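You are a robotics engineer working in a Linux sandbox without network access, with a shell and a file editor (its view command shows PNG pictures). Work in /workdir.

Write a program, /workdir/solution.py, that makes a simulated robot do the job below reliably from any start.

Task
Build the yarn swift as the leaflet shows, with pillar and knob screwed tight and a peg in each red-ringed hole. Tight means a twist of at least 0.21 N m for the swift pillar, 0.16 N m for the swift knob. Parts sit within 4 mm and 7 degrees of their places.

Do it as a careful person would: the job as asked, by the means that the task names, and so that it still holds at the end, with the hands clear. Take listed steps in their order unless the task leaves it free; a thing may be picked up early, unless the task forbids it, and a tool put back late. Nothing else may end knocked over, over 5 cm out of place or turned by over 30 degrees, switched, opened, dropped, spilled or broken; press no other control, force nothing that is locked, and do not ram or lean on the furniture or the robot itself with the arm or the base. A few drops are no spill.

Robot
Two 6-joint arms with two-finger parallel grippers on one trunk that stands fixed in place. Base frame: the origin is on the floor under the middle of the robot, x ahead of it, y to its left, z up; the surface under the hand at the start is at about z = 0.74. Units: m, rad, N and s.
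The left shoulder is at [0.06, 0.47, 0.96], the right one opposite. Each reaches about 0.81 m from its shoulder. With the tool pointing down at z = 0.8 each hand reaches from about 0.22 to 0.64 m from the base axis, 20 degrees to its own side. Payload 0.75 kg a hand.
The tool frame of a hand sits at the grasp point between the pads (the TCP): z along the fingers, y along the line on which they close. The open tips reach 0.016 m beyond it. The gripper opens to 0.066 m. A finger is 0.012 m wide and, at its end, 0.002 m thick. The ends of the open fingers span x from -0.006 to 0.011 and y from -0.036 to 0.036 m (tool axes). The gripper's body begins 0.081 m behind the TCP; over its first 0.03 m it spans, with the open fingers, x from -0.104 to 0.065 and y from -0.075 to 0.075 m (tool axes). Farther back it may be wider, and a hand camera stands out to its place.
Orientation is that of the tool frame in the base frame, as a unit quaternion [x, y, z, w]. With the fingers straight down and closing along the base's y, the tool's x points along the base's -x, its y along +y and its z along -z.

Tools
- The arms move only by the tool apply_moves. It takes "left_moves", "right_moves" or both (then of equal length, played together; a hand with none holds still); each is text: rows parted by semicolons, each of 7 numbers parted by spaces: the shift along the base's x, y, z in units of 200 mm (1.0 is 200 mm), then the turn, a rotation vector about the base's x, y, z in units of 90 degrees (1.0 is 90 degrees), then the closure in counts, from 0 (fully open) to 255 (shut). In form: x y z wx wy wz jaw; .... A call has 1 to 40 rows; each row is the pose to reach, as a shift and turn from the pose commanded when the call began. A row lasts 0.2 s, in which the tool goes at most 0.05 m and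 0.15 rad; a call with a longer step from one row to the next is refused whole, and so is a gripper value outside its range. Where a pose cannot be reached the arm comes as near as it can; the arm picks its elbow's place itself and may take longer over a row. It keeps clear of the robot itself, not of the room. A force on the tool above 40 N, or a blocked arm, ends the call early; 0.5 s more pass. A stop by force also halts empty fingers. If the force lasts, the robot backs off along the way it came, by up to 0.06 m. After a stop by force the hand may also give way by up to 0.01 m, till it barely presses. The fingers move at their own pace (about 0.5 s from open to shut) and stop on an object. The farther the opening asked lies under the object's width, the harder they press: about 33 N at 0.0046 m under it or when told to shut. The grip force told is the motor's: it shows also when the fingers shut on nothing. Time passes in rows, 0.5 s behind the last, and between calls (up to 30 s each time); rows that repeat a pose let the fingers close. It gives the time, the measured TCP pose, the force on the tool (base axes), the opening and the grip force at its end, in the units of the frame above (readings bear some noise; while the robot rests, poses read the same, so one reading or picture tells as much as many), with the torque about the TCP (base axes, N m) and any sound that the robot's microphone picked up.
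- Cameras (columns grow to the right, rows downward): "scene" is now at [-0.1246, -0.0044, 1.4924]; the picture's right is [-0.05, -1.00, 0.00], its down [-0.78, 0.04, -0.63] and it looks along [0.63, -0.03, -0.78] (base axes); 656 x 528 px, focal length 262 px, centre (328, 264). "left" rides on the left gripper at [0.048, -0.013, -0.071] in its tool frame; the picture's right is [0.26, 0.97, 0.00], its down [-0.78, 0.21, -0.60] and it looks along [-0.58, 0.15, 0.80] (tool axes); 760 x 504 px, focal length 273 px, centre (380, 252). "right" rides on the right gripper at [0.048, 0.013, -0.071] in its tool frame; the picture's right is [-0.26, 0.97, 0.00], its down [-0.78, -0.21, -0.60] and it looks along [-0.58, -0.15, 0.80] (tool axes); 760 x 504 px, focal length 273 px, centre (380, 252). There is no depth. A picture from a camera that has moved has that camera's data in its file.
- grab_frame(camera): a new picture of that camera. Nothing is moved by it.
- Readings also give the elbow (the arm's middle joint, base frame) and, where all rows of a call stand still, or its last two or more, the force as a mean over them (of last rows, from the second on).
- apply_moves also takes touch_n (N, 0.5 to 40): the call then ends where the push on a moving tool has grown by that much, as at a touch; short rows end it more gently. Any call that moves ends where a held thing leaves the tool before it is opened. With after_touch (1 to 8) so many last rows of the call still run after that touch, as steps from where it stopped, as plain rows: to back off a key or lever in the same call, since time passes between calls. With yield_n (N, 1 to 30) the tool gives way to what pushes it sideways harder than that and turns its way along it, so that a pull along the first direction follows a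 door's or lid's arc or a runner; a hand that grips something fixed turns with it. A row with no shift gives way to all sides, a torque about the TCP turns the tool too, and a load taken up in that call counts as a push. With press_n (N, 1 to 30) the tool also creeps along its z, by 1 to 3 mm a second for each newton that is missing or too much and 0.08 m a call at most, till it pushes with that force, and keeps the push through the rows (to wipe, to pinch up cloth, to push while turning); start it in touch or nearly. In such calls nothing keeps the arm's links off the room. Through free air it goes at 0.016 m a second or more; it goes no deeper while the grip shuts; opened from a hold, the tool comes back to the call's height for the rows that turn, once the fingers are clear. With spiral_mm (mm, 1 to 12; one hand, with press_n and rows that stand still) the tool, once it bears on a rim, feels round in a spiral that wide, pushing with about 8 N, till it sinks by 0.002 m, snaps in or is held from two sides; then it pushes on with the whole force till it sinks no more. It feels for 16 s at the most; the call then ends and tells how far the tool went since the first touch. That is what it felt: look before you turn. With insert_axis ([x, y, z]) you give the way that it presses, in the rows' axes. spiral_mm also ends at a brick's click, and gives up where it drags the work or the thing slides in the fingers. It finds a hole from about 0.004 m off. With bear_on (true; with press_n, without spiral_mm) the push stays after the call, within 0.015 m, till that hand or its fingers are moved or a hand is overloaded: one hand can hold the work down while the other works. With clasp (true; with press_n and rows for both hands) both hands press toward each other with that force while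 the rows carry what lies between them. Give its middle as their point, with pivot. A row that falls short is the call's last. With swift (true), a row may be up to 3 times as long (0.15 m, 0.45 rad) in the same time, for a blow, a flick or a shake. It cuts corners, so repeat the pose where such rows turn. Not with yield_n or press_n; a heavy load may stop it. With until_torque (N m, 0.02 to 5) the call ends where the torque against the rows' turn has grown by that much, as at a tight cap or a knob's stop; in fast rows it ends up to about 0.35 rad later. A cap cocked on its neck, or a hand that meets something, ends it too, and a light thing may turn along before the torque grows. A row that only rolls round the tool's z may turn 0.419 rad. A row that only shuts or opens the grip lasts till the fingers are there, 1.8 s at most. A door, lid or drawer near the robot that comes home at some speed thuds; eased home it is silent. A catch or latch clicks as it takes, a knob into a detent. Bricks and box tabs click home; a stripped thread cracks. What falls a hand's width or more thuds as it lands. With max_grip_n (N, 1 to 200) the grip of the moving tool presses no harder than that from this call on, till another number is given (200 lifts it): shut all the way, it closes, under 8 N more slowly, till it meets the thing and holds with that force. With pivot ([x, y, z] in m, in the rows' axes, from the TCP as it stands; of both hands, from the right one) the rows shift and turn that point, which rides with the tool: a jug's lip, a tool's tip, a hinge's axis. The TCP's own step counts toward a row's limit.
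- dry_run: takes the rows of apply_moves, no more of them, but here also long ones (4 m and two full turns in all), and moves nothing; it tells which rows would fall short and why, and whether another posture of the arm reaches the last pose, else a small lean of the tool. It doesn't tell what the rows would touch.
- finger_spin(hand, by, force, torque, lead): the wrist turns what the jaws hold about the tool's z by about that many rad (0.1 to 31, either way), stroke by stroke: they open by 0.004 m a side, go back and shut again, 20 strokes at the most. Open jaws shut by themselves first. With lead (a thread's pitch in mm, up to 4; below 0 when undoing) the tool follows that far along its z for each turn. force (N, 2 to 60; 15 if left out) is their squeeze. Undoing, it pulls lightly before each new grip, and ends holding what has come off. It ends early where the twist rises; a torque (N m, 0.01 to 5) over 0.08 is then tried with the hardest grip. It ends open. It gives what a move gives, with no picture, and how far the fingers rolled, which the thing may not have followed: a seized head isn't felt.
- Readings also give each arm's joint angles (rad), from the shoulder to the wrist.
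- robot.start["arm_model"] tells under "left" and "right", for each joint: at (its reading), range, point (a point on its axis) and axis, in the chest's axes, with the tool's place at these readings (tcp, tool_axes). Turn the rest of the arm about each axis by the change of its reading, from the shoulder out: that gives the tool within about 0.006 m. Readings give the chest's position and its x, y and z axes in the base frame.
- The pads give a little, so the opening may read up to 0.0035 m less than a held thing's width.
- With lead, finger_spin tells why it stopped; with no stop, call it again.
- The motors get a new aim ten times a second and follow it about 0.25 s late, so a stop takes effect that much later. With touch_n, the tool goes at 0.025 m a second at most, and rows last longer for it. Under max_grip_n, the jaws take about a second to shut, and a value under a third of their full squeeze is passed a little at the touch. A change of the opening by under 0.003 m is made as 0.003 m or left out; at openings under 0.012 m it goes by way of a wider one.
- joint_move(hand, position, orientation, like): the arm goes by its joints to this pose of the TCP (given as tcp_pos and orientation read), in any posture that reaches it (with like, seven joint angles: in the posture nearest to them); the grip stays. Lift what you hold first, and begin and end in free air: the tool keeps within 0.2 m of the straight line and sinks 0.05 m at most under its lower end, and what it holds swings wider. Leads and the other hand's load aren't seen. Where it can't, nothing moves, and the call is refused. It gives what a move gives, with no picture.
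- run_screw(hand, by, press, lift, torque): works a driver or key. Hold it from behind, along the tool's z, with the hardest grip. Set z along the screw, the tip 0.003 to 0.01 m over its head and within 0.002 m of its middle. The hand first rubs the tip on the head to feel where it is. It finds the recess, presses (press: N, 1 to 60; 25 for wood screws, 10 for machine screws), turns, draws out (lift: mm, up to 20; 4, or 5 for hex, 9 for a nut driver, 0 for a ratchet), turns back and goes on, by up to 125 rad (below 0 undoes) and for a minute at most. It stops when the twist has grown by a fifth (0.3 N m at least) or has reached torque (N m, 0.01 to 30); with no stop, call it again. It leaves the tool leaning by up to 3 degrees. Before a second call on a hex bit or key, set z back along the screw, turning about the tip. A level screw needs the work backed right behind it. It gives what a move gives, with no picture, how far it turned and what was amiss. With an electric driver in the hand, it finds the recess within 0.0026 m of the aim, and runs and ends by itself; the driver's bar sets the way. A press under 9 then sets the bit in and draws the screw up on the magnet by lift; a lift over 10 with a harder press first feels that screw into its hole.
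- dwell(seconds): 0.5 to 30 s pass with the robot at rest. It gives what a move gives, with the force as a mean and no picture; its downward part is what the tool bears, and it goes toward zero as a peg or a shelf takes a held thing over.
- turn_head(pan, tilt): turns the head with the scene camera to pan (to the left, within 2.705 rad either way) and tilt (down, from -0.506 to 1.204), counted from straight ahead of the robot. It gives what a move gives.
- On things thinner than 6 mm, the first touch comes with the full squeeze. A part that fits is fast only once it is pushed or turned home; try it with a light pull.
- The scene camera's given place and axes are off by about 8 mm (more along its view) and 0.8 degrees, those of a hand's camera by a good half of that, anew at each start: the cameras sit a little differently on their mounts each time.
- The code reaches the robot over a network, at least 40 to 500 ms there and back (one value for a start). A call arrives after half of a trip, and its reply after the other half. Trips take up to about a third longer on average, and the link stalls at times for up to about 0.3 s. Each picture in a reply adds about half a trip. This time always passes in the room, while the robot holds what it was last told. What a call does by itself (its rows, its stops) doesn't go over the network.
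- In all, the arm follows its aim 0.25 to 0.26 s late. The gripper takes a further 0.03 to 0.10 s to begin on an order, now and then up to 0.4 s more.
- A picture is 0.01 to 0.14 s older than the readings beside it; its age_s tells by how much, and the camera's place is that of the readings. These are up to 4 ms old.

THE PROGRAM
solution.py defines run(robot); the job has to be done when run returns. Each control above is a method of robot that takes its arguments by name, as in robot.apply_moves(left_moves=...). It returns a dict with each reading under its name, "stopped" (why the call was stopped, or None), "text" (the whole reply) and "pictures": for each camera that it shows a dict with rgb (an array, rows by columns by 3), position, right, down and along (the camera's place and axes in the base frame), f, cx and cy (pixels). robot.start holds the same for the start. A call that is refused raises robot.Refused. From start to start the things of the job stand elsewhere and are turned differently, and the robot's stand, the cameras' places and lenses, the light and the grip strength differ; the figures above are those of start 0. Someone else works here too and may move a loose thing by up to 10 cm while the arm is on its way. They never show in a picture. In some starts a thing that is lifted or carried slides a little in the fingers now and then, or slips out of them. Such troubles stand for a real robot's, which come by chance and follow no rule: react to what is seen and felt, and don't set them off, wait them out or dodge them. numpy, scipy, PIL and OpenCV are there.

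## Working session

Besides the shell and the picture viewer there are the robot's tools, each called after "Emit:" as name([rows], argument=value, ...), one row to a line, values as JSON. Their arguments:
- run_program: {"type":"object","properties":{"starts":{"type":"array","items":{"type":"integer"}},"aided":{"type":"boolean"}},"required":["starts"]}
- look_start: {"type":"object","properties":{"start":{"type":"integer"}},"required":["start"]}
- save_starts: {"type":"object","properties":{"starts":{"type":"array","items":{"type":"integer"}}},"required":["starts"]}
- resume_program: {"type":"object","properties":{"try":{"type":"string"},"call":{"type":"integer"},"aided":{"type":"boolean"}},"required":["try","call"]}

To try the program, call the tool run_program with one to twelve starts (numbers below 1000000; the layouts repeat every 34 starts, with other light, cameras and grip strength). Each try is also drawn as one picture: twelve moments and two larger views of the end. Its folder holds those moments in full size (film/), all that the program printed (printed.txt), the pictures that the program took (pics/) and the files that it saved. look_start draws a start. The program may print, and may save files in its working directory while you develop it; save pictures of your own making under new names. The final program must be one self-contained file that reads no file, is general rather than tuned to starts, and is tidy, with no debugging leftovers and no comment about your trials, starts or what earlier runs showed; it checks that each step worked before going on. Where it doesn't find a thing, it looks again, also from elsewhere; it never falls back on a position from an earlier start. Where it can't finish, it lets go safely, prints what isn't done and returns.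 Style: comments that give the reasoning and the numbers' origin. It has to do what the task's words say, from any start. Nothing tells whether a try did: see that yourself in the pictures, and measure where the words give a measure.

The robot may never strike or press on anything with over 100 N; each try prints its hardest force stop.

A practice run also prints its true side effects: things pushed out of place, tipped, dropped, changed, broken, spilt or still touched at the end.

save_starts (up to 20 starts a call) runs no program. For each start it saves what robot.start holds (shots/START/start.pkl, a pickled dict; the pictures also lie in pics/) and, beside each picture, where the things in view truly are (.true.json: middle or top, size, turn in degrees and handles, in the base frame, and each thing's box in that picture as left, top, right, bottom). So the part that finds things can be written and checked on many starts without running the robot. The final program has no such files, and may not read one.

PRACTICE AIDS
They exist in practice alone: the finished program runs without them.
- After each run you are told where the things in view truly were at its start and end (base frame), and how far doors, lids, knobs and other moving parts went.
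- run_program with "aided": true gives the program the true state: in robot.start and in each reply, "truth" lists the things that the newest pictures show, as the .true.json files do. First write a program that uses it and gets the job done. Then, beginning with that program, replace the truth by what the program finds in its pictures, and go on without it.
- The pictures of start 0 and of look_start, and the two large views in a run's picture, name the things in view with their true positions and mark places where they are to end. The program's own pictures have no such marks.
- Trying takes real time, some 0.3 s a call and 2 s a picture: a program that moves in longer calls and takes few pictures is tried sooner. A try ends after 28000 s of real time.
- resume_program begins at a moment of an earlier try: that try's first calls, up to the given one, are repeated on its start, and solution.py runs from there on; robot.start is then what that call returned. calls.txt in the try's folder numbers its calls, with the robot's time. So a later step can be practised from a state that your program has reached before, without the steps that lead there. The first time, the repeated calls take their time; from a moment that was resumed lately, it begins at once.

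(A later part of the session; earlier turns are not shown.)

```bash
cd /workdir; cat src/50_cell.py src/60_plan.py
```

```text
# ---------------------------------------------------------------- the workplace

ON_TABLE = spread((0, 0, 0.2), (0.1, 0.1, 0))  # how truly a thing lies on the table
PLAY = spread((0.3, 0.3, 0.2), (0.5, 0.5, 0.7))  # how truly a fitted part sits
HEAD_SIGMA = spread((8, 8, 14), 0.8)  # the task's figures for the head camera's mount


class Cell:
    """The robot, the things, and the pictures that keep track of them."""

    def __init__(self, robot):
        self.robot, self.belief, self.random = robot, Belief(), np.random.default_rng(0)
        self.room, self.table = Room(self.belief), None
        self.head = Frame(self.room, np.eye(4), HEAD_SIGMA)
        self.guess = Frame(self.room, np.eye(4), np.ones(6))  # stands in for a thing while a place is tried for it
        self.left, self.right = self.arms = [Arm(robot, self.belief, name) for name in ("left", "right")]
        self.things = make_things(self.room)
        (self.leaflet, self.foot, self.cross, self.lower, self.upper, self.block, self.pillar, self.knob,
         self.ring, *self.pegs) = self.things
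        self.stack = [self.foot, self.cross, self.pillar, self.ring, self.lower, self.upper, self.knob]  # from the bottom up
        self.twins = {self.foot: self.cross, self.cross: self.foot, self.lower: self.upper, self.upper: self.lower}
        self.sockets = [seat(self.block, along, 4, 0, 16) for along in (-75, -25, 25, 75)]
        for peg, socket in zip(self.pegs, self.sockets):
            peg.put(self.block, socket.place, spread((0.7, 0.7, 0.5), (1.2, 1.2, 0.1)))
            peg.found = peg.sure = True
        for arm in self.arms:
            self.find_fingers(arm, View(robot.start["pictures"][arm.name]))

    def find_fingers(self, arm, view):
        """Where the fingers appear tells how the camera sits on the hand."""
        T, _, covariance = self.belief.expect(arm, arm.camera)
        match = match_shape(view, fingers_shape(arm.width), T, covariance, [])
        if match is not None and match.support > 0.8:
            self.belief.absorb(arm, arm.camera, match)

    def view(self, camera):
        name = "scene" if camera is self.head else camera.parent.name
        picture = self.robot.grab_frame(camera=name)["pictures"][name]
        if camera is self.head:
            camera.rest = camera_pose(picture)
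        return View(picture)

    def riders(self, thing):
        return [other for other in self.things if other is not thing and other.root() is thing]

    def obstacles(self, *left_out):
        return [(thing.shape, thing.pose()) for thing in self.things if thing.known() and thing not in left_out]

    def in_sight(self, camera, *left_out):
        """All that may hide something: shapes, their poses in the camera's axes, and margins."""
        back = inv(camera.pose())
        return ([(shape, back @ T, MM) for shape, T in self.obstacles(*left_out)]
                + [(fingers_shape(arm.width), back @ arm.pose(), 0.7 * MM) for arm in self.arms if arm.camera is camera])

    def match(self, view, camera, thing, frame):
        """Matches a thing where it is believed to be, or else at a guess, to which all that rides on it is moved along."""
        shape, members = thing.shape, [thing] + self.riders(thing) * (frame is not thing)
        if self.cross in members[1:]:
            shape = shape.joined(self.cross.shape, self.cross.local())
        T, _, covariance = self.belief.expect(frame, camera)
        match = match_shape(view, shape, T, covariance, self.in_sight(camera, *members))
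        if match is None:
            return None
        # In the hand's shade the ring is no whiter than the table, and against the light a peg is nearly black.
        least = 0.5 if frame is not thing else 0 if thing is self.ring else 0.25 if thing in self.pegs else 0.5
        match.support *= match.colour >= least
        match.support *= thing not in self.pegs or norm(match.T[:3, 3] - T[:3, 3]) < 0.02  # else it may be the next peg
        match.support *= match.exposed > 0.4 or frame is thing  # a sliver fits anywhere
        if frame is thing and (thing is self.block or thing in self.twins and thing.root() is self.cross.parent):
            match.fixed = match.fixed[1:]  # the ends are often out of view, but pegs or crossing bars stand in
        elif frame is thing and thing.shape.paint == GREEN:
            match.fixed += 0.15  # the notch's edges are faint in the dark green
        # The sides of a bar are glossy and narrow, so its roll is not trusted to less than 2 degrees.
        doubts = [np.r_[0.02 * Y, X] * 2 * DEG] * (not thing.round)
        if camera is self.head:
            # Its pixels span 4 mm or so, and blur makes things look some per cent larger, and so nearer.
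            doubts.append(np.r_[0.1 * inv(T)[:3, 3], 0, 0, 0])
        match.discount(T, covariance, 0.1 if camera is self.head else 1, doubts)
        return match

    def confirm(self, view, camera, thing):
        """Whether the picture shows the thing about where it is believed to be, which is then refined.

        None if that place is hidden."""
        match = self.match(view, camera, thing, thing)
        if match and match.support > 0.8 and match.surprise > 5:
            thing.loosen(spread(2, 2))  # so clear a picture counts for more than the belief
            match = self.match(view, camera, thing, thing)
        if match and match.convincing():
            self.belief.absorb(thing, camera, match)
        return match and bool(match.convincing())

    def confirm_moved(self, view, camera, thing):
        """The same for a thing that may have slid in the fingers, or been nudged along with what it rides on."""
        before = self.belief.P.copy()
        if thing.parent in self.arms:
            thing.loosen(spread((6, 0.5, 6), (4, 12, 4)))
        else:
            thing.root().loosen(spread((5, 5, 0), (0, 0, 5)))
            thing.loosen(spread((0.5, 0.5, 0), (3, 3, 0)) * (thing in self.pegs))  # pegs lean in their holes
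        good = self.confirm(view, camera, thing)
        if not good:
            self.belief.P = before
        return good

    def locate(self, view, camera, thing, sort=True):
        """Finds a thing in a picture: where it is believed to be, or else anywhere on the table."""
        slack = 3 + 60 * thing.shape.radius  # how far off, in millimetres, seek may be
        riders, twin = self.riders(thing), self.twins.get(thing)
        # Loose bars of a colour differ only in their notches, which the hands' cameras see better than the head's.
        sort = sort and twin and twin.parent is self.room and not (riders or self.riders(twin) or twin.sure and camera is self.head)

        def named(match):
            notch = shows_notch(view, thing.shape, match.T, self.in_sight(camera, thing, twin))
            return None if notch is None else thing if notch == (thing in (self.foot, self.lower)) else twin

        match = thing.known() and self.match(view, camera, thing, thing)
        options = [(match.merit() + 0.1, match, None)] if match and match.convincing() else []
        if not options or match.merit() < 0.8:
            for T in seek(view, camera.pose(), thing.shape, thing.rests, self.in_sight(camera, thing, *riders), self.table):
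                # What has parts on it must keep its sense, which its outline alone does not tell.
                if not (thing.known() and riders and T[:3, 0] @ thing.pose()[:3, 0] < 0.75):
                    self.guess.put(self.room, T, ON_TABLE + spread((slack, slack, 0), (0, 0, 5)))
                    match = self.match(view, camera, thing, self.guess)
                    if match and match.convincing() and (not sort or named(match)):
                        options.append((match.merit(), match, T))
        if not options:
            return False
        _, match, T = max(options, key=lambda option: option[0])
        seen = sort and named(match) or thing
        if seen is twin and T is None:
            T = thing.pose()
            thing.lose(self.room)
        if T is not None:
            # The guess came from this very picture, so it tells nothing about where the camera is.
            seen.put(self.room, T, ON_TABLE + spread((200, 200, 0), (0, 0, 60)))
            seen.found, seen.sure = True, seen is twin and camera is not self.head
        self.belief.absorb(seen, camera, match)
        return seen is thing or self.locate(view, camera, thing, sort=False)

    def locate_swift(self, view):
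        """Finds the swift in the head's picture after it has been shifted or its arms have been spun."""
        def move(parts, reach):
            return best_cover(view, self.head.pose(), [(part.shape, part.pose()) for part in parts], self.foot.pose()[:3, 3], reach)

        for part in self.riders(self.foot):
            part.put(part.parent, part.rest, PLAY + spread((0, 0, 1), 0))
        spinning = [part for part in self.riders(self.foot) if self.lower.carries(part)]
        fixed = [part for part in self.things if self.foot.carries(part) and part not in spinning]
        foot, sigma = self.foot.pose(), ON_TABLE + spread((6, 6, 0), (0, 0, 4))
        hub = moved(move(spinning if self.upper in spinning else fixed, 0.04), foot[:3, 3])
        self.foot.put(self.room, pose(hub - foot[:3, 3]) @ foot, sigma)
        lower = move(spinning, 0) @ self.lower.pose() if spinning else None
        self.foot.put(self.room, move(fixed, 0) @ self.foot.pose(), sigma)
        if spinning:
            self.lower.put(self.pillar, inv(self.pillar.pose()) @ lower, PLAY + spread((0, 0, 1), (0, 0, 4)))
        self.foot.sure = False

    def refine(self, view, camera, *left_out):
        """Refines all things near a hand's camera, those that fill most of the picture first. Gives those seen."""
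        distance = {thing: norm(thing.middle() - camera.pose()[:3, 3]) for thing in self.things
                    if thing.known() and thing not in (self.leaflet, *left_out)}
        return [thing for thing in sorted(distance, key=lambda thing: distance[thing] / thing.shape.radius)
                if distance[thing] < 0.4 and self.confirm(view, camera, thing)]

    def look(self, arm, *wanted):
        """Takes a picture with the hand's camera, and notes for the wanted things whether it shows them."""
        view = self.view(arm.camera)
        seen = self.refine(view, arm.camera)
        # Any bar of the swift tells where its foot is, and a bar tells where the one is that crosses it.
        seen += [thing.root() for thing in seen if not thing.round]
        seen += [twin for bar, twin in self.twins.items() if bar in seen and bar.root() is twin.root()]
        for thing in wanted:
            thing.sure = thing in seen or bool(self.confirm_moved(view, arm.camera, thing))

    def require(self, arm, *wanted):
        self.look(arm, *wanted)
        for thing in wanted:
            if not thing.sure:
                raise Trouble(f"the {arm.name} camera does not show the {thing.name} where it should be")


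# ---------------------------------------------------------------- planning moves

SPARE = 0.016  # the fingers open by this much more than a part is wide
ROOM = 0.03  # kept free around a travelling hand: joint_move sags by up to 16 mm and cuts corners
FAR = 0.04  # gaps are measured up to this size


def gaps_to(obstacles, points, radii):
    """For each row of balls, the smallest gap between them and the obstacles."""
    gaps = np.full(len(points), FAR)
    lows = points[..., 2] - radii
    for shape, T in obstacles:
        corners = moved(T, np.vstack(shape.corners))
        rows, balls = np.nonzero(lows < corners[:, 2].max() + FAR)
        near = norm(points[rows, balls] - moved(T, shape.centre), axis=1) < shape.radius + radii[balls] + FAR
        rows, balls = rows[near], balls[near]
        np.minimum.at(gaps, rows, shape.distance(moved(inv(T), points[rows, balls])) - radii[balls])
    return gaps


def clearance(arm, q, opening, obstacles, load=np.zeros((0, 4))):
    """For each posture, the smallest gap that hand, forearm and load (balls in the tool's axes) leave."""
    T, elbow = linkage(arm.side, q)
    balls = np.vstack([hand_balls(arm.side, opening), load])
    wrist = moved(T, -HAND_LENGTH * Z[None])
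    points = np.concatenate([moved(T, balls[:, :3]), wrist + np.c_[[0.2, 0.4, 0.6]] * (elbow[:, None] - wrist)], 1)
    radii = np.r_[balls[:, 3], [0.045] * 3]
    # The fingers' ends may come down to the table. The robot keeps its hands 47 mm from the edge of its platform
    # and 125 mm from the arm's column, as dry_run tells.
    table = points[..., 2] - radii - TABLE
    table += 6 * MM * ((radii == 0) & (table > 0))
    platform = np.hypot(np.maximum(points[..., 0] - 0.18, 0), np.maximum(points[..., 2] - 0.76, 0)) - radii - 0.048
    column = norm(points[:, :-3, :2] - shoulder(arm.side)[:2], axis=2) - radii[:-3] - 0.125
    return np.min([gaps_to(obstacles, points, radii), table.min(1), platform.min(1), column.min(1)], 0)


def best_posture(arm, tools, opening, obstacles, lift=0.06):
    """The cost of the best of the tool poses, and its joint angles; the hand comes straight down onto it."""
    q = backward(arm.side, tools).reshape(-1, 6)
    tools = np.tile(tools, (2, 1, 1))
    # A nearly straight elbow leaves no room for corrections, and fingers that close aslant roll a lying part away.
    slant = abs(tools[:, 2, 1])
    cost = (arm.strain(q) + abs(q[:, 3:]) @ [0.2, 0, 0.05] + 0.8 * (q[:, 4] < 0) + ramp(q[:, 2] - CRANK, 0.8, 0.25) ** 2
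            + np.where(slant < 0.3, 8 * slant, np.inf))
    q, tools, cost = (values[np.isfinite(cost)] for values in (q, tools, cost))
    if not len(q):
        return np.inf, None
    path = np.array([q] + [near_angles(arm.side, raised(tools, share * lift), q) for share in (0.4, 1)])
    gap = clearance(arm, path.reshape(-1, 6), opening, obstacles).reshape(3, -1).min(0)
    cost += arm.strain(path[1:]).max(0) + np.where(gap > 1.5 * MM, 4 * MM / np.maximum(gap, MM), np.inf)
    return cost.min(), q[cost.argmin()]


def viewing_posture(arm, thing, place, obstacles):
    """Joint angles from which the hand's camera sees a place beyond the fingers.

    A long thing is best seen aslant, so that its side shows, and lying across the picture."""
    choices = [np.arange(12) * 30 * DEG]
    if thing.known() and not thing.round:
        choices.insert(0, heading(thing.pose()[:3, 1]) + np.array([-30, 0, 30, 150, 180, 210]) * DEG)
    for yaws, lean in itertools.product(choices, np.array([20, 35, 0, 50]) * DEG):
        tools = np.array([tool_pose(place, yaw, lean) @ pose(-0.17 * Z) for yaw in yaws])
        cost, q = best_posture(arm, tools, FULL_OPENING, obstacles, 0.02)
        if cost < 1.5:
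            return q
    return None


def hold_cost(arm, hold, poses, obstacles):
    """The cost of a grip at the best of several poses of the part, which are alike to the eye."""
    return hold.cost + best_posture(arm, poses @ hold.tool, hold.width + SPARE, obstacles)[0]


def hold_costs(arms, thing, poses, obstacles):
    """The same by arm and by grip."""
    return np.array([[hold_cost(arm, hold, poses, obstacles) for hold in thing.grips] for arm in arms])


def carry_cost(first, last):
    """The cost of a carry from those at both its ends: in one grip, with a new grip, or by both hands in turn."""
    first, last = np.minimum(first, 20), np.minimum(last, 20)
    return min((first + last).min(), (first.min(1) + last.min(1)).min() + 2, first.min() + last.min() + 5)


def pair_off(first, last):
    """The cheapest way to share out parts that are alike among goals: its cost, and the goal of each part."""
    costs = np.array([[carry_cost(start, end) for end in last] for start in first])
    return min((costs[range(len(first)), order].sum(), order) for order in itertools.permutations(range(len(last))))


def clear_above(arm, q, obstacles, load):
    """The lowest posture straight above this one that has room all round, or else the one with the most room."""
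    T = forward(arm.side, q)[0]
    options = near_angles(arm.side, np.array([raised(T, height) for height in np.arange(1, 8) * 0.012]), q)
    options = np.vstack([q, options[np.isfinite(arm.strain(options))]])
    return options[np.minimum(clearance(arm, options, arm.width, obstacles, load), ROOM).round(3).argmax()]


def free_route(arm, goal, obstacles, load):
    """Joint angles to pass through on the way to the goal: as few as keep hand and load clear of everything."""
    start = arm.angles()

    def vias(q):
        T = forward(arm.side, q)[0]
        inward = unit((shoulder(arm.side) - T[:3, 3]) * [1, 1, 0])
        poses = np.array([pose(pull * inward + max(0, height - T[2, 3]) * Z) @ T
                          for height in (0.88, 0.92, 0.96, 1.01, 1.06) for pull in (0, 0.05, 0.11)])
        options = near_angles(arm.side, poses, q)
        return [[]] + [[via] for via in options[np.isfinite(arm.strain(options))] if norm(via - q) > 0.05]

    def sampled(corners):
        return np.vstack([np.linspace(a, b, 2 + int(abs(b - a).max() / 0.04)) for a, b in zip(corners, corners[1:])])

    ends = clearance(arm, np.array([start, goal]), arm.width, obstacles, load)
    routes = [np.array([start, *first, *last, goal]) for first in vias(start) for last in vias(goal)]
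    best, widest = None, -np.inf
    for route in sorted(routes, key=lambda r: norm(np.diff(r[:, :3], axis=0), axis=1).sum() + 0.1 * len(r)):
        path = sampled(route)
        # Where an end is cramped, the gap is to grow from what it is there.
        from_ends = norm(path[:, None] - route[[0, -1]], axis=2)
        wanted = np.minimum(ROOM, (ends + 0.1 * from_ends).min(1)) - 2 * MM
        spare = (clearance(arm, path, arm.width, obstacles, load) - wanted).min()
        if spare > widest:
            best, widest = route, spare
        if spare > 0:
            break
    if widest < -0.015:
        raise Trouble(f"there is no clear way for the {arm.name} arm")
    return best[1:]


def plan_carry(arms, thing, last, obstacles, spots):
    """The first stage of the cheapest way to bring a thing to its goal, setting it down twice at most.

    last has the cost of each arm and grip at the goal. Gives the arm, the grip and the spot, if any."""
    holds = list(itertools.product(arms, thing.grips))
    first, last = hold_costs(arms, thing, thing.pose() @ thing.approaches, obstacles).ravel(), last.ravel()
    best = ((first + last).min(), holds[(first + last).argmin()], None)
    if best[0] > 5 and spots:
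        costs = np.array([extra + hold_costs(arms, thing, spot.pose() @ thing.spins, obstacles).ravel() for spot, extra in spots])
        there, onward = first + costs, (costs + last).min(1)
        onward = np.minimum(onward, (costs + (costs + onward[:, None]).min(0)).min(1) + 3)
        total = there + onward[:, None] + 3
        spot, pair = np.unravel_index(total.argmin(), total.shape)
        best = min(best, (total.min(), holds[pair], spots[spot][0]), key=lambda option: option[0])
    if not np.isfinite(best[0]):
        raise Trouble(f"no hand can take the {thing.name} where it has to go")
    return *best[1], best[2]


def pushed(thing, point, way):
    """The poses that a thing goes through as a point of it is pushed along the table. It turns as an even rod would."""
    poses, centre, inertia = [thing.pose()], thing.middle(), thing.shape.radius ** 2 / 3
    for share in np.arange(6) / 6:
        lever = np.cross(Z, point + share * way - centre)
        shift = np.linalg.solve(np.eye(3) + np.outer(lever, lever) / inertia, way / 6)
        poses.append(pose(centre + shift, Z * (lever @ shift) / inertia) @ pose(-centre) @ poses[-1])
        centre = centre + shift
    return np.array(poses)


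def plan_push(arms, thing, obstacles, table):
    """The push that best brings a thing into the open and within reach: arm, first joint angles, way, and where it ends up."""
    centre = np.r_[thing.middle()[:2], TABLE]
    outline = (moved(thing.pose(), np.vstack(thing.shape.corners)) - centre) * [1, 1, 0]
    along, across = np.linalg.svd(outline, full_matrices=False)[2][:2]
    sides = [(sign * along, 0) for sign in (-1, 1)] + [(sign * across, k) for sign in (-1, 1) for k in (-0.85, -0.4, 0, 0.4, 0.85)]
    pushes = []
    for (direction, offset), length in itertools.product(sides, (0.03, 0.06, 0.09, 0.13)):
        point = centre + offset * thing.shape.radius * along + (outline @ direction).min() * direction
        poses = pushed(thing, point, length * direction)
        points = moved(poses, thing.balls[:, :3])
        gaps = gaps_to(obstacles, points, thing.balls[:, 3])
        rolls = thing.round and abs(direction @ across) > 0.5  # it is then given 15 cm more to roll out
        grazes = gaps.min() < min(gaps[0], 4 * MM) - 2 * MM  # a round thing then slides along what it meets
        if (not grazes or thing.round and gaps.min() > -5 * MM) and inside(table, points[-1] + 0.15 * rolls * direction).min() > 0.01:
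            reach = min(norm((points[-1].mean(0) - shoulder(arm.side))[:2]) for arm in arms)
            cost = min(hold_costs(arms, thing, poses[-1] @ thing.approaches, obstacles).min(), 8)
            cost += 20 * max(reach - 0.52, 0) - 50 * gaps[-1] + 5 * length + rolls + 3 * grazes
            pushes.append((cost, point, direction, length, poses[-1]))
    for _, point, direction, length, goal in sorted(pushes, key=lambda push: push[0]):
        options = []
        # Fingers that lean over the thing have to come down farther from it.
        for arm, yaw, lean, gap in itertools.product(arms, np.arange(12) * 30 * DEG, np.array([0, 25, 45]) * DEG, (0.015, 0.03)):
            tool = tool_pose(point - gap * direction + (4 + 5 * np.sin(lean)) * MM * Z, yaw, lean) @ pose(-TIP * MM)
            cost, q = best_posture(arm, tool[None], 0.0, obstacles + [(thing.shape, thing.pose())])
            if np.isfinite(cost):
                way = (length + gap - 0.01) * direction
                path = near_angles(arm.side, np.array([pose(share * way) @ tool for share in np.linspace(0, 1, 8)]), q)
                if clearance(arm, path, 0.0, obstacles).min() > 2 * MM:
                    options.append((cost + arm.strain(path).max() + lean, arm, q, way))
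        cost, *best = min(options, key=lambda option: option[0], default=[np.inf])
        if np.isfinite(cost):
            return *best, goal
    raise Trouble(f"no hand can get at the {thing.name}")
```

```bash
cd /workdir; cat src/65_find.py src/70_skills.py src/75_fit.py
```

```text
# ---------------------------------------------------------------- going about and looking for things

class Finder(Cell):
    """Moves the hands through free air, and uses them and the head to find things."""

    def travel(self, arm, goal):
        """Goes to the goal, or to as little above it as leaves room."""
        load, obstacles = np.zeros((0, 4)), self.obstacles(arm.held)
        if arm.held:
            load = np.c_[moved(arm.held.local(), arm.held.balls[:, :3]), arm.held.balls[:, 3]]
        start, goal = (clear_above(arm, q, obstacles, load) for q in (arm.angles(), goal))
        if norm(start - arm.angles()) > 0.01:
            arm.slide(forward(arm.side, start)[0], 0.02)
        for via in free_route(arm, goal, obstacles, load):
            q = arm.angles()
            if via[4] * q[4] < 0:
                # joint_move takes the wrist past straight only if the roll joints keep still meanwhile.
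                before, after = q + np.outer(ramp(np.sign(q[4]) * np.array([0.2, -0.2]), q[4], via[4]), via - q)
                after[3::2] = before[3::2]
                arm.cruise(before)
                arm.jump(after)
            arm.cruise(via)

    def park(self, *arms):
        """Off to its own side, clear of the other arm and of the head's view."""
        for arm in arms:
            home = backward(arm.side, tool_pose((0.36, -0.58 * arm.side, 1.03))[None])[0, 0]
            if norm(arm.angles() - home) > 0.3:
                self.travel(arm, home)

    def go(self, arm, q):
        self.park(self.arms[arm is self.left])
        self.travel(arm, q)

    def overview(self):
        self.park(*self.arms)
        view = self.view(self.head)
        self.table = find_table(view, self.head.pose())
        return view

    def inspect(self, thing, place):
        """Seeks a thing around a place with the camera of the nearer hand, and then with that of the other."""
        for arm in sorted(self.arms, key=lambda arm: norm(place - shoulder(arm.side))):
            q = viewing_posture(arm, thing, place, self.obstacles())
            if q is None:
                continue
            self.go(arm, q)
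            arm.grip(FULL_OPENING)
            view = self.view(arm.camera)
            if thing.parent is self.room:
                thing.sure = self.locate(view, arm.camera, thing)
                if not thing.sure and not self.riders(thing):
                    thing.lose(self.room)
                self.refine(view, arm.camera, thing)
            else:
                thing.sure = thing in self.refine(view, arm.camera) or self.confirm_moved(view, arm.camera, thing)
            for other in self.things:
                if other.parent is self.room and not other.known() and other not in (thing, self.leaflet):
                    self.locate(view, arm.camera, other)
            if thing.sure:
                return True
        return False

    def find(self, thing):
        """Looks for a thing where it was, then where the head sees it, then all over the table."""
        if thing.known() and self.inspect(thing, thing.middle()):
            return
        if thing in [part for part in self.stack if self.foot.carries(part)][:-1]:
            raise Trouble(f"the {thing.name} is not seen where it is built in")
        base, seated = thing.parent, thing.rest
        if not self.riders(thing):
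            thing.lose(self.room)
        places = np.mgrid[0.3:0.75:0.2, -0.66:0.7:0.22, TABLE:TABLE + 1].reshape(3, -1).T
        places = sorted(places, key=lambda place: norm(place - thing.middle()))
        if self.locate(self.overview(), self.head, thing):
            places.insert(0, thing.middle())
        if not any(self.inspect(thing, place) for place in places):
            if base is not self.room:
                # It may be in its seat after all, which gets another look next time.
                thing.put(base, seated, 3 * PLAY)
            raise Trouble(f"the {thing.name} is nowhere to be seen")

    def start_afresh(self):
        """Forgets what was learnt about the joints and the head, in case that a false match has spoilt it."""
        for index, sigma in [(arm.offset, OFFSET_SIGMA) for arm in self.arms] + [(self.head.index, HEAD_SIGMA)]:
            self.belief.restart(index, np.diag(sigma ** 2))
        for thing in self.things:
            if thing.parent is self.room:
                thing.put(self.room, thing.pose(), ON_TABLE + spread((15, 15, 0), (0, 0, 5)))
                thing.sure = False

    def take_stock(self):
        """Checks with the head that all is where it was, and looks closely at whatever is new or in doubt."""
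        view, missed = self.overview(), not all(bar.sure for bar in self.twins if self.foot.carries(bar))
        for thing in self.things:
            if thing.parent is not self.room:
                continue
            if thing is self.leaflet or not thing.known():
                self.locate(view, self.head, thing)
            elif self.confirm(view, self.head, thing) is False:
                thing.sure = False
        # The arms hide much of the feet, and then tell better whether the swift has stayed.
        stayed = self.foot.sure or self.foot.carries(self.lower) and self.confirm(view, self.head, self.lower)
        if self.riders(self.foot) and (missed or not stayed):
            self.locate_swift(view)
        while doubtful := [thing for thing in self.things if not thing.sure and thing is not self.leaflet]:
            self.find(max(doubtful, key=Thing.known))


# ---------------------------------------------------------------- handling one part

LEEWAY = 2 * MM  # a part may be let go this far above the table, if the fingers reach a little below it


class Handler(Finder):
    """Takes parts, carries them and sets them down."""

    def hover(self, arm, q, height):
        """Brings the hand to at least a height above the pose that it has at these joint angles."""
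        self.go(arm, near_angles(arm.side, raised(forward(arm.side, q)[0], height)[None], q)[0])

    def clasp(self, arm, thing, hold):
        """Comes down onto a thing, looking on the way, and shuts on it. Gives the tool's pose in its axes."""
        opening = hold.width + SPARE
        _, q = best_posture(arm, thing.pose() @ thing.approaches @ hold.tool, opening, self.obstacles(thing))
        tool = inv(thing.pose()) @ forward(arm.side, q)[0]
        hold.cost += 0.7  # if this does not come off, another grip is to be tried
        arm.grip(opening)
        self.hover(arm, q, 0.06)
        if arm.miss(thing.pose() @ tool)[2] < -0.068:
            self.look(arm)  # from here the thing may still be above the picture's edge
            arm.slide(raised(thing.pose() @ tool, 0.055))
        for height in (0.025, 0):
            self.require(arm, thing)
            arm.slide(raised(thing.pose() @ tool, height))
        arm.settle(thing.pose() @ tool, within=MM, tries=2)
        arm.grip(0)
        # The pads give, and the fingers taper, so the opening reads up to 3.5 mm less than the part's width.
        if not -5 * MM < arm.width - hold.width < 2.5 * MM:
            thing.sure = False
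            raise Trouble(f"the fingers shut to {arm.width / MM:.0f} mm on the {thing.name}")
        hold.cost -= 0.7
        return tool

    def take(self, arm, thing, hold):
        tool = self.clasp(arm, thing, hold)
        arm.held, arm.hold = thing, hold
        thing.root().loosen(spread((1.5, 1.5, 0), (0, 0, 1)) * (thing.root() is not thing))
        thing.hand_over(arm)
        if not thing.round:
            slant = np.arcsin(tool[2, 1]) * np.sign(tool[1, 1])
            thing.rest = thing.rest @ turned(X, slant)
            thing.loosen(spread((10 * abs(slant), 0, 10 * abs(slant)), 5 * abs(slant)))
        thing.loosen(spread((1, 2, 1), (1.5, 2, 3)))
        thing.pin(moved(tool, TIP * MM), Y, 0, 0.4 * MM)
        arm.slide(raised(arm.pose(), 0.05))
        self.require(arm, thing)

    def push(self, thing):
        """Slides a thing that no grip can take along the table, with the ends of the shut fingers."""
        arm, q, way, goal = plan_push(self.arms, thing, self.obstacles(thing), self.table)
        tool = inv(thing.pose()) @ forward(arm.side, q)[0]
        arm.grip(0)
        self.hover(arm, q, 0.06)
        for height in (0.03, 0):
            self.look(arm)
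            arm.slide(raised(thing.pose() @ tool, height))
        thing.put(self.room, goal, ON_TABLE + spread((15, 15, 0), (0, 0, 8)))
        thing.sure = False
        arm.slide(pose(way) @ arm.pose(), 0.005, learn=False)
        arm.slide(pose(-0.01 * unit(way)) @ arm.pose())
        arm.slide(raised(arm.pose(), 0.06))
        self.find(thing)

    def bring(self, arm, T, height):
        """Carries the held thing to a height above the pose T, turned as suits the arm. Gives that turn."""
        thing = arm.held
        _, q = best_posture(arm, T @ thing.spins @ inv(thing.local()), arm.width + SPARE, self.obstacles(thing), height)
        if q is None:
            raise Trouble(f"the {thing.name} cannot be brought there as it is held")
        spin = inv(T) @ forward(arm.side, q)[0] @ thing.local()
        if thing.round:
            spin = turned(Z, heading(spin[:3, 0]))
        self.hover(arm, q, height)
        return spin

    def let_go(self, arm):
        arm.held = None
        arm.grip(arm.width + SPARE)
        arm.slide(raised(arm.pose(), 0.06), 0.02)

    def put_down(self, arm, T):
        thing = arm.held
        spin = self.bring(arm, raised(T, LEEWAY), 0.05)
        self.look(arm, thing)
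        tool = T @ spin @ inv(thing.local())
        arm.slide(raised(tool, 0.008))
        arm.slide(raised(tool, -MM), 0.004, learn=False)
        thing.hand_over(self.room)
        thing.loosen(spread((3, 3, 6), (6, 6, 3)))
        for point in np.vstack([np.eye(3), np.zeros(3)]) * 0.03:
            thing.pin(point, Z, moved(T @ spin, point)[2], 0.1 * MM)
        self.let_go(arm)
        self.require(arm, thing)


# ---------------------------------------------------------------- joining parts

PITCH = 1.25 * MM  # of the coarser thread, from how far the pillar sinks in a turn
ROLL_END = 2.8  # a stroke of the last joint runs from minus to plus this angle
SCREW_OPENING = 0.046
SEATED = 2.5 * MM  # the task allows 4 mm


class Fitter(Handler):
    """Puts parts onto and into each other."""

    def shaken(self, seat, turn=1):
        """At a touch the base may shift and turn (degrees) on the table, and the swift's arms may spin.

        The notches are a millimetre wider than the bars, which lets one bar turn against the other."""
        base = seat.base.root()
        base.loosen(spread((1.5, 1.5, 0), (0, 0, turn)))
        for bar, angle in ((self.cross, 0.8), (self.lower, 2 * turn), (self.upper, 0.8)):
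            if bar.root() is base:
                bar.loosen(spread((0.2, 0.2, 0), (0.3, 0.3, angle)))

    def line_up(self, arm, seat):
        """Brings the held part just above where it starts to enter.

        Gives the tool's pose for each height of the part above its place, as it is believed at the time."""
        thing = arm.held
        spin = self.bring(arm, seat.pose(), seat.entry + 0.04)

        def tool(height):
            return raised(seat.pose() @ spin, height) @ inv(thing.local())

        for height in (0.009, 0.003):
            # The held part hides most of the pillar, but the feet tell where it is.
            self.require(arm, thing, self.foot if seat.base is self.pillar else seat.base)
            arm.slide(tool(seat.entry + height))
        arm.settle(tool(seat.entry + 0.003), thing.local()[:3, 3])
        return tool

    def height(self, arm, tool):
        return -arm.miss(tool(0), arm.held.local()[:3, 3])[2]

    def sink(self, arm, tool, height):
        """Lowers the held part to a height, but pushes on what stops it with only 4 N or so. Gives the height reached."""
        now, step = self.height(arm, tool), np.clip(4 * arm.give(), 0.005, 0.009)
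        while now > height + 1.5 * MM:
            before = now
            arm.slide(tool(max(height - 2 * MM, now - step)), 0.004, learn=False)
            now = self.height(arm, tool)
            if before - now < MM:
                break
        return now

    def work_in(self, arm, tool, height):
        """Lowers the held part, and circles it under a light push where it catches."""
        now = self.sink(arm, tool, height)
        for radius in (1.5 * MM, 2.5 * MM, 3.5 * MM):
            if now < height + 1.5 * MM:
                break
            circling = [pose(radius * min(1, (16 - k) / 4) * turned(Z, k * np.pi / 5)[:3, 0]) for k in range(17)]
            arm.follow(arm.angles_for(circling @ tool(now - np.clip(2 * arm.give(), 0.0025, 0.005))), learn=False)
            now = self.sink(arm, tool, height)

    def insert(self, arm, seat):
        """Lowers the held part into its place, or onto its thread, and lets go of it only when it is seen to be down."""
        thing = arm.held
        seat.failures += 1
        # A round part that is half way in drops by itself when let go. Pulled out askew, it would take its base along.
        enough = seat.entry / 2 if thing.round and not seat.thread else seat.thread + SEATED
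        for _ in range(3):
            tool = self.line_up(arm, seat)
            for _ in range(2):
                self.work_in(arm, tool, seat.thread)
                self.shaken(seat)
                self.look(arm, thing)
                if not seat.thread + SEATED < self.height(arm, tool) < seat.entry - 4 * MM:
                    break
            if (height := self.height(arm, tool)) < enough:
                seat.failures = 0
                arm.press(0)
                thing.put(seat.base, raised(seat.place, seat.thread), PLAY + spread((0, 0, max(1, (height - seat.thread) / MM)), 0))
                self.shaken(seat)
                self.let_go(arm)
                return self.require(arm, thing)
            arm.slide(tool(seat.entry + 0.03))
        raise Trouble(f"the {thing.name} does not go down into its place")

    def regrip(self, arm, thing, level):
        """Takes a part that is on its thread anew, with the last joint turned back and its axis on the part's."""
        arm.press(0)
        arm.grip(SCREW_OPENING)
        arm.roll(-ROLL_END - 0.1 - arm.side * arm.reading[5])
        arm.roll(0.1)
        arm.idle_twists.append(arm.twist())
        self.require(arm, self.foot, thing)
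        # The pads lie a little off the joint's axis, toward the camera.
        T = tool_pose(moved(thing.pose(), level * Z), heading(-arm.pose()[:3, 0])) @ pose(-MM * X)
        arm.slide(T)
        arm.settle(T, within=0.8 * MM, tries=3)
        arm.grip(0)
        if arm.width < 0.02:
            raise Trouble(f"the fingers missed the {thing.name}")

    def turn_on(self, arm, angle):
        """Turns the gripped part, and gives the twist that it takes. A reading scatters by 0.03 N m."""
        arm.roll(angle)
        return arm.twist() - np.mean(arm.idle_twists)

    def run_down(self, arm, height):
        """One stroke, in short steps where the seat may be near. Gives the twist if it rose; a free thread takes 0.04 N m."""
        while (room := ROLL_END - arm.side * arm.reading[5]) > 0.1:
            step = min(np.clip((height - 0.9 * MM) / PITCH * 2 * np.pi, 0.25, 1.4), room)
            height -= step / (2 * np.pi) * PITCH
            if (twist := self.turn_on(arm, step)) > 0.14:
                return twist
        return None

    def tighten(self, arm, twist, torque):
        """Turns on till two readings are well past the torque. A seated part takes about 1 N m more for each rad."""
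        twists = [0, twist]
        while len(twists) < 9 and sorted(twists)[-2] < torque + 0.09 and arm.side * arm.reading[5] < ROLL_END:
            twists.append(self.turn_on(arm, np.clip(torque + 0.15 - twists[-1], 0.06, 0.22)))
        return sorted(twists)[-2] > torque + 0.06

    def screw_home(self, arm, thing, seat, level, torque):
        """Screws a part down stroke by stroke, holding it at a level above its lower end, till it is tight."""
        for _ in range(12):
            self.regrip(arm, thing, level)
            height = seat.height(thing)
            arm.press(8)  # this keeps the feet from turning along
            twist = self.run_down(arm, height)
            tight = twist and height < SEATED and self.tighten(arm, twist, torque)
            self.shaken(seat, 10 if twist else 3)
            thing.put(seat.base, raised(seat.place, max(0, height - MM)), spread((0.4, 0.4, 1), (0.5, 0.5, 0.1)))
            if tight:
                arm.press(0)
                self.let_go(arm)
                return self.look(arm, self.foot, thing)
        raise Trouble(f"the {thing.name} does not get tight")
```

```bash
cd /workdir; cat src/80_build.py; cat dev/build.py dev/ed.py
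```

```text
# ---------------------------------------------------------------- the job

ARMS_ANGLE = 45 * DEG  # in the leaflet's view from above, the arms lie midway between the feet


class Porter(Fitter):
    """Gets parts to where they are wanted, by way of other places if one grip or one hand is not enough."""

    def __init__(self, robot):
        super().__init__(robot)
        self.seats = {self.cross: seat(self.foot, 0, 0, 90, 23), self.pillar: seat(self.foot, 0, 22, 0, 12, 5),
                      self.ring: seat(self.pillar, 0, 50, 0, 39.5), self.lower: seat(self.pillar, 0, 59, ARMS_ANGLE / DEG, 30.5),
                      self.upper: seat(self.lower, 0, 0, 90, 21.5), self.knob: seat(self.pillar, 0, 78, 0, 12, 6)}
        self.holes = [seat(bar, along, 2.2, 0, 15.8) for bar in (self.lower, self.upper) for along in (-114, 114)]
        self.site = None

    def vacant(self, seats):
        return [seat for seat in seats if all(seat.height(peg) > SEATED for peg in self.pegs)]

    def spots(self, thing, rests):
        """Places where the thing can be set down for a while, each with a cost.

        They lie well within the table's edges and 3 cm from all else, most of them where both hands reach."""
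        places = zip(self.random.uniform(0.27, 0.66, 2000), self.random.normal(0, 0.25, 2000), self.random.uniform(0, 7, 2000))
        poses = np.array([pose((x, y, TABLE), Z * yaw) @ rests[k % len(rests)] for k, (x, y, yaw) in enumerate(places)])
        points = moved(poses, thing.balls[:, :3])
        free = (gaps_to(self.obstacles(thing), points, thing.balls[:, 3]) > 0.03) & (inside(self.table, points).min(1) > 0.04)
        if thing in self.pegs:  # a peg that is laid down may roll
            seats = self.vacant(self.sockets + self.holes * (self.knob.parent is self.pillar))
            return [(seat, 4 * seat.failures) for seat in seats] + [(Seat(self.room, T), 3) for T in poses[free]]
        return [(Seat(self.room, T), 0) for T in poses[free]]

    def set_down(self, arm, spot):
        return self.put_down(arm, spot.place) if spot.base is self.room else self.insert(arm, spot)

    def costs_at(self, thing, T):
        return hold_costs(self.arms, thing, T @ thing.spins, self.obstacles(thing))

    def fetch(self, thing, last):
        """Gets the thing into a hand and a grip whose cost at the goal is low."""
        for _ in range(4):
            arm, hold, spot = plan_carry(self.arms, thing, last, self.obstacles(thing), self.spots(thing, thing.rests)[:120])
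            self.take(arm, thing, hold)
            if spot is None:
                return arm
            self.set_down(arm, spot)
        raise Trouble(f"the {thing.name} could not be got into a fitting grip")

    def carry(self, thing, seat):
        self.make_room(thing)
        self.set_down(self.fetch(thing, self.costs_at(thing, seat.pose())), seat)

    def sidings(self, thing, rests, shunned=()):
        """Spots that are clear of where the swift is built and of the shunned things; near ones cost less."""
        points = [self.site[:3, 3]] * (thing is not self.foot) + [other.middle() for other in shunned]
        return [(spot, extra + 2 * norm(spot.pose()[:3, 3] - thing.middle())) for spot, extra in self.spots(thing, rests)[:400]
                if all(norm((moved(spot.pose(), thing.balls[:, :3]) - point)[:, :2], axis=1).min() > 0.16 + 0.03 * thing.round
                       for point in points)]

    def put_away(self, arm, *shunned):
        """Gets rid of the held thing. If it has slid too far in the fingers to be set down squarely, it is lowered as it is."""
        thing = arm.held
        hold, obstacles = Grip(inv(thing.local()), arm.width, 0), self.obstacles(thing)
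        lowest = min(moved(thing.pose(), thing.balls[:, :3])[:, 2].min(), arm.pose()[2, 3] - 0.016)
        as_held = pose(-np.r_[thing.pose()[:2, 3], lowest]) @ thing.pose()
        for rests in (thing.rests, [as_held]):
            costs = {spot: extra + hold_cost(arm, hold, raised(spot.pose(), LEEWAY) @ thing.spins, obstacles)
                     for spot, extra in self.sidings(thing, rests, shunned)}
            if np.isfinite(list(costs.values())).any():
                return self.set_down(arm, min(costs, key=costs.get))
        raise Trouble(f"there is no place to put down the {thing.name}")

    def clear_away(self, thing, *shunned):
        costs = [extra + self.costs_at(thing, raised(spot.pose(), LEEWAY)) for spot, extra in self.sidings(thing, thing.rests, shunned)[:60]]
        self.put_away(self.fetch(thing, np.min(costs or np.zeros((1, 2, len(thing.grips))), 0)), *shunned)

    def swing(self, turn):
        """The move that turns something about the pillar."""
        return self.pillar.pose() @ turned(Z, turn) @ inv(self.pillar.pose())

    def arms_angle(self):
        return heading(self.belief.relative(self.lower, self.foot)[0][:3, 0])

    def turn_arms(self, angle=ARMS_ANGLE):
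        """The arms spin freely. They are led to an angle by a peg or by an end, 20 degrees at a time."""
        for _ in range(6):
            self.find(self.lower)
            turn = np.clip(wrapped(angle - self.arms_angle(), np.pi), -20 * DEG, 20 * DEG)
            if abs(turn) < 3 * DEG:
                return
            handles = [(peg, hold) for peg in self.pegs if self.lower.carries(peg) for hold in peg.grips]
            handles += [(bar, grip((110, 0, 7), TIP, lean, 30)) for bar in (self.lower, self.upper) for lean in (0, -25, 25)
                        if self.lower.carries(bar)]
            costs = {(arm, thing, hold): hold_cost(arm, hold, thing.pose() @ thing.spins, self.obstacles(thing))
                     + hold_cost(arm, hold, self.swing(turn) @ thing.pose() @ thing.spins, [])
                     for arm in self.arms for thing, hold in handles}
            arm, thing, hold = min(costs, key=costs.get)
            if not np.isfinite(costs[arm, thing, hold]):
                break
            self.clasp(arm, thing, hold)
            arm.follow(arm.angles_for([self.swing(share * turn) @ arm.pose() for share in np.linspace(0.1, 1, 10)]), learn=False)
            self.lower.rest = self.lower.rest @ turned(Z, turn)
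            self.shaken(self.seats[self.lower], 2)
            self.let_go(arm)
        raise Trouble("the arms cannot be turned to their angle")

    def make_room(self, thing):
        """Frees the way to a thing with the least effort: clears away loose parts beside it, or turns the arms aside."""
        def cost(part, group=(), turn=0):
            obstacles = [(other.shape, self.swing(turn * self.lower.carries(other)) @ other.pose())
                         for other in self.things if other.known() and other not in (part, *group)]
            return hold_costs(self.arms, part, part.pose() @ part.approaches, obstacles).min()

        if cost(thing) < 5:
            return
        loose = [other for other in self.things if other is not thing and other.grips and other.known()
                 and other.parent in (self.room, self.block) and not self.riders(other)]
        loose = sorted(loose, key=lambda other: other.shape.distance(moved(inv(other.pose()), thing.middle())))[:4]
        efforts = {other: 3 + min(cost(other), 10) for other in loose}
        groups = [group for count in range(5) for group in itertools.combinations(sorted(loose, key=efforts.get), count)]
        turns = np.array([0, -20, 20, -40, 40] if self.lower.parent is self.pillar else [0]) * DEG
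        group, turn = min(itertools.product(groups, turns),
                          key=lambda way: sum(map(efforts.get, way[0])) + 4 * abs(way[1]) + cost(thing, *way))
        for other in group:
            self.clear_away(other, thing)
        if turn:
            self.turn_arms(self.arms_angle() + turn)
        for _ in range(3):
            if thing.parent is self.room and not np.isfinite(cost(thing)):
                self.push(thing)


class Builder(Porter):
    """The leaflet's steps. Each goes on from whatever state it finds, so that it can be tried again."""

    def on_foot(self, seat):
        return seat.place if seat.base is self.foot else self.on_foot(self.seats[seat.base]) @ seat.place

    def in_the_way(self, thing, sites):
        """For each site of the swift, whether a loose part lies where the feet go. The knob has to stay clear of the arms too."""
        feet = np.vstack([self.foot.balls[:, :3], moved(self.seats[self.cross].place, self.cross.balls[:, :3])])
        gaps = gaps_to([(thing.shape, thing.pose())], moved(sites, feet), np.zeros(len(feet)))
        return (gaps < 0.025) | (thing is self.knob) & (norm(sites[:, :2, 3] - thing.middle()[:2], axis=1) < 0.18)

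    def choose_site(self):
        """The pose of the studded foot for which the whole job costs least. It may be the one that it has."""
        trials = np.random.default_rng(0).uniform((0.35, -0.3, 0), (0.6, 0.3, np.pi), (6000, 3))
        sites = np.array([self.foot.pose()] + [pose((x, y, TABLE), Z * yaw) for x, y, yaw in trials])
        hubs = sites[:, :3, 3]
        # The arms sweep 0.16 m about the hub, the hand needs some more beside the pegs, and the feet are 0.12 m long.
        from_pegs = np.min([norm(hubs - socket.pose()[:3, 3], axis=1) for socket in self.sockets], 0)
        cost = 20 * ramp(from_pegs, 0.19, 0.16) + ramp(from_pegs, 0.26, 0.19)
        cost += 20 * ramp(inside(self.table, hubs), 0.125, 0.085) + ramp(inside(self.table, hubs), 0.2, 0.1)
        cost += 20 * ramp(hubs[:, 0], 0.365, 0.345) + ramp(hubs[:, 0], 0.4, 0.365)  # the robot's body ends at x = 0.18
        if self.leaflet.known():
            cost += 20 * ramp(LEAFLET.distance(moved(inv(self.leaflet.pose()), hubs + 0.09 * Z)), 0.18, 0.14)
        # To screw, a hand has to stand upright over the hub, which it can do up to 0.59 m from its shoulder.
        reach = np.array([norm((hubs - shoulder(arm.side))[:, :2], axis=1) for arm in self.arms])
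        cost += 20 * ramp(reach.min(0), 0.565, 0.595) + 1.5 * sum(self.in_the_way(thing, sites) for thing in self.seats)
        # The sites that look best so far are put to the full planner.
        chosen = np.r_[0, 1 + np.argsort((cost + 6 * ramp(reach.max(0), 0.6, 0.85))[1:])[:50]]
        fixed = self.obstacles(self.foot, *self.seats)
        first = {thing: hold_costs(self.arms, thing, thing.pose() @ thing.approaches, []) for thing in self.things if thing.grips}

        def last(thing, T):
            return hold_costs(self.arms, thing, T @ thing.spins, fixed)

        def effort(k):
            total = cost[k] + (k and 1.5 + carry_cost(first[self.foot], last(self.foot, sites[k])))
            total += sum(carry_cost(first[thing], last(thing, sites[k] @ self.on_foot(seat))) for thing, seat in self.seats.items())
            ends = [last(self.pegs[0], sites[k] @ self.on_foot(hole)) for hole in self.holes]
            return total + pair_off([first[peg] for peg in self.pegs], ends)[0] / 2

        return sites[min(chosen, key=effort)]

    def off_site(self):
        return self.site is None or norm(step_between(self.site, self.foot.pose()) / spread(15, 6)) > 1

    def cross_feet(self):
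        """Makes room where the hands can work, lays the studded foot there and the cross foot over it."""
        if self.cross.parent is not self.foot:
            if self.off_site():
                self.site = self.choose_site()
            for thing in self.seats:
                if self.in_the_way(thing, self.site[None])[0]:
                    self.clear_away(thing)
            if self.off_site():
                self.carry(self.foot, Seat(self.room, self.site))
        self.slip_on(self.cross)

    def slip_on(self, thing, seat=None):
        seat = seat or self.seats[thing]
        if seat.height(thing) > seat.thread + SEATED:
            self.carry(thing, seat)
        if seat.height(thing) > seat.thread + SEATED:
            raise Trouble(f"the {thing.name} is not down in its place")

    def screw_on(self, thing, level, torque):
        """Either hand may set the part on its thread, however it holds it. The hand that can stand upright there screws."""
        self.slip_on(thing)
        tools = thing.pose() @ thing.spins @ tool_pose(level * Z)
        postures = {arm: best_posture(arm, tools, SCREW_OPENING, self.obstacles(thing), 0.03) for arm in self.arms}
        arm = min(postures, key=lambda arm: postures[arm][0])
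        if postures[arm][1] is None:
            raise Trouble(f"no hand can get at the {thing.name} from above")
        self.hover(arm, postures[arm][1], 0.03)
        self.screw_home(arm, thing, self.seats[thing], level, torque)

    def plant_pegs(self):
        """The holes that are hardest to reach come first, as a peg that stands is in the way of a leaning hand."""
        while holes := self.vacant(self.holes):
            pegs = [peg for peg in self.pegs if all(hole.height(peg) > SEATED for hole in self.holes)]
            first = [self.costs_at(peg, peg.pose()) for peg in pegs]
            last = [self.costs_at(pegs[0], hole.pose()) for hole in holes]
            order = pair_off(first, last)[1]

            def urgency(k):
                arm = self.arms[first[k].min(1).argmin()]
                return (np.isfinite(first[k]).any(), pegs[k].parent is not self.block,
                        norm(holes[order[k]].pose()[:3, 3] - shoulder(arm.side)))

            k = max(range(len(pegs)), key=urgency)
            self.slip_on(pegs[k], holes[order[k]])

    def free_hands(self):
        """After trouble: what is still held is set down, and what has slipped out is marked as lost."""
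        for arm in self.arms:
            arm.note(self.robot.dwell(seconds=0.5))
            if arm.held and arm.width < 2 * MM:
                arm.held.lose(self.room)
                arm.held = None
            if not arm.held and arm.closure == 255 and arm.width > 3 * MM:
                arm.grip(arm.opening)
            if arm.pose()[2, 3] < TABLE + 0.18:
                arm.slide(raised(arm.pose(), 0.06), learn=False)
            if arm.held:
                arm.hold.cost += 0.5  # another grip may do better
                self.put_away(arm)

    def steps(self):
        return [("the feet crossed", self.cross_feet),
                ("the pillar screwed tight", lambda: self.screw_on(self.pillar, 0.055, 0.21)),
                ("the ring put on", lambda: self.slip_on(self.ring)),
                ("the lower arm put on", lambda: self.slip_on(self.lower)),
                ("the upper arm put on", lambda: self.slip_on(self.upper)),
                ("the knob screwed tight", lambda: self.screw_on(self.knob, 0.0195, 0.16)),
                ("the arms set to their angle", self.turn_arms),
                ("the pegs put in", self.plant_pegs),
                ("the arms' angle checked", self.turn_arms)]

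    def attempt(self, step):
        """True if the step came off in one of several tries, each from a fresh look at the table."""
        for again in range(8):
            try:
                if again:
                    self.free_hands()
                if again % 4 == 3:
                    self.start_afresh()
                self.take_stock()
                step()
                return True
            except Trouble as trouble:
                print(f"Trouble: {trouble}.")
        return False

    def withdraw(self):
        for _ in range(4):
            try:
                self.free_hands()
                return self.park(*self.arms)
            except Trouble as trouble:
                print(f"Trouble: {trouble}.")


def run(robot):
    robot.turn_head(pan=0.0, tilt=0.85)
    builder = Builder(robot)
    steps = builder.steps()
    while steps and builder.attempt(steps[0][1]):
        print(f"Done: {steps.pop(0)[0]}.")
    builder.withdraw()
    print("Not done: " + ", ".join(name for name, _ in steps) + "." if steps else "The yarn swift is built.")
import glob,sys
src=''.join(open(f).read() for f in sorted(glob.glob('/workdir/src/*.py')))
open('/workdir/dev/sol.py','w').write(src)
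def sub(f,a,b,n=1):
    f=f if f.startswith('/') else __import__('glob').glob('/workdir/src/%s*'%f)[0]
    s=open(f).read(); assert a in s,(f,a); open(f,'w').write(s.replace(a,b) if n==0 else s.replace(a,b,n))
def between(f,a,b,new):
    f=f if f.startswith('/') else __import__('glob').glob('/workdir/src/%s*'%f)[0]
    s=open(f).read(); i=s.index(a); j=s.index(b,i) if b else len(s); open(f,'w').write(s[:i]+new+s[j:])
```

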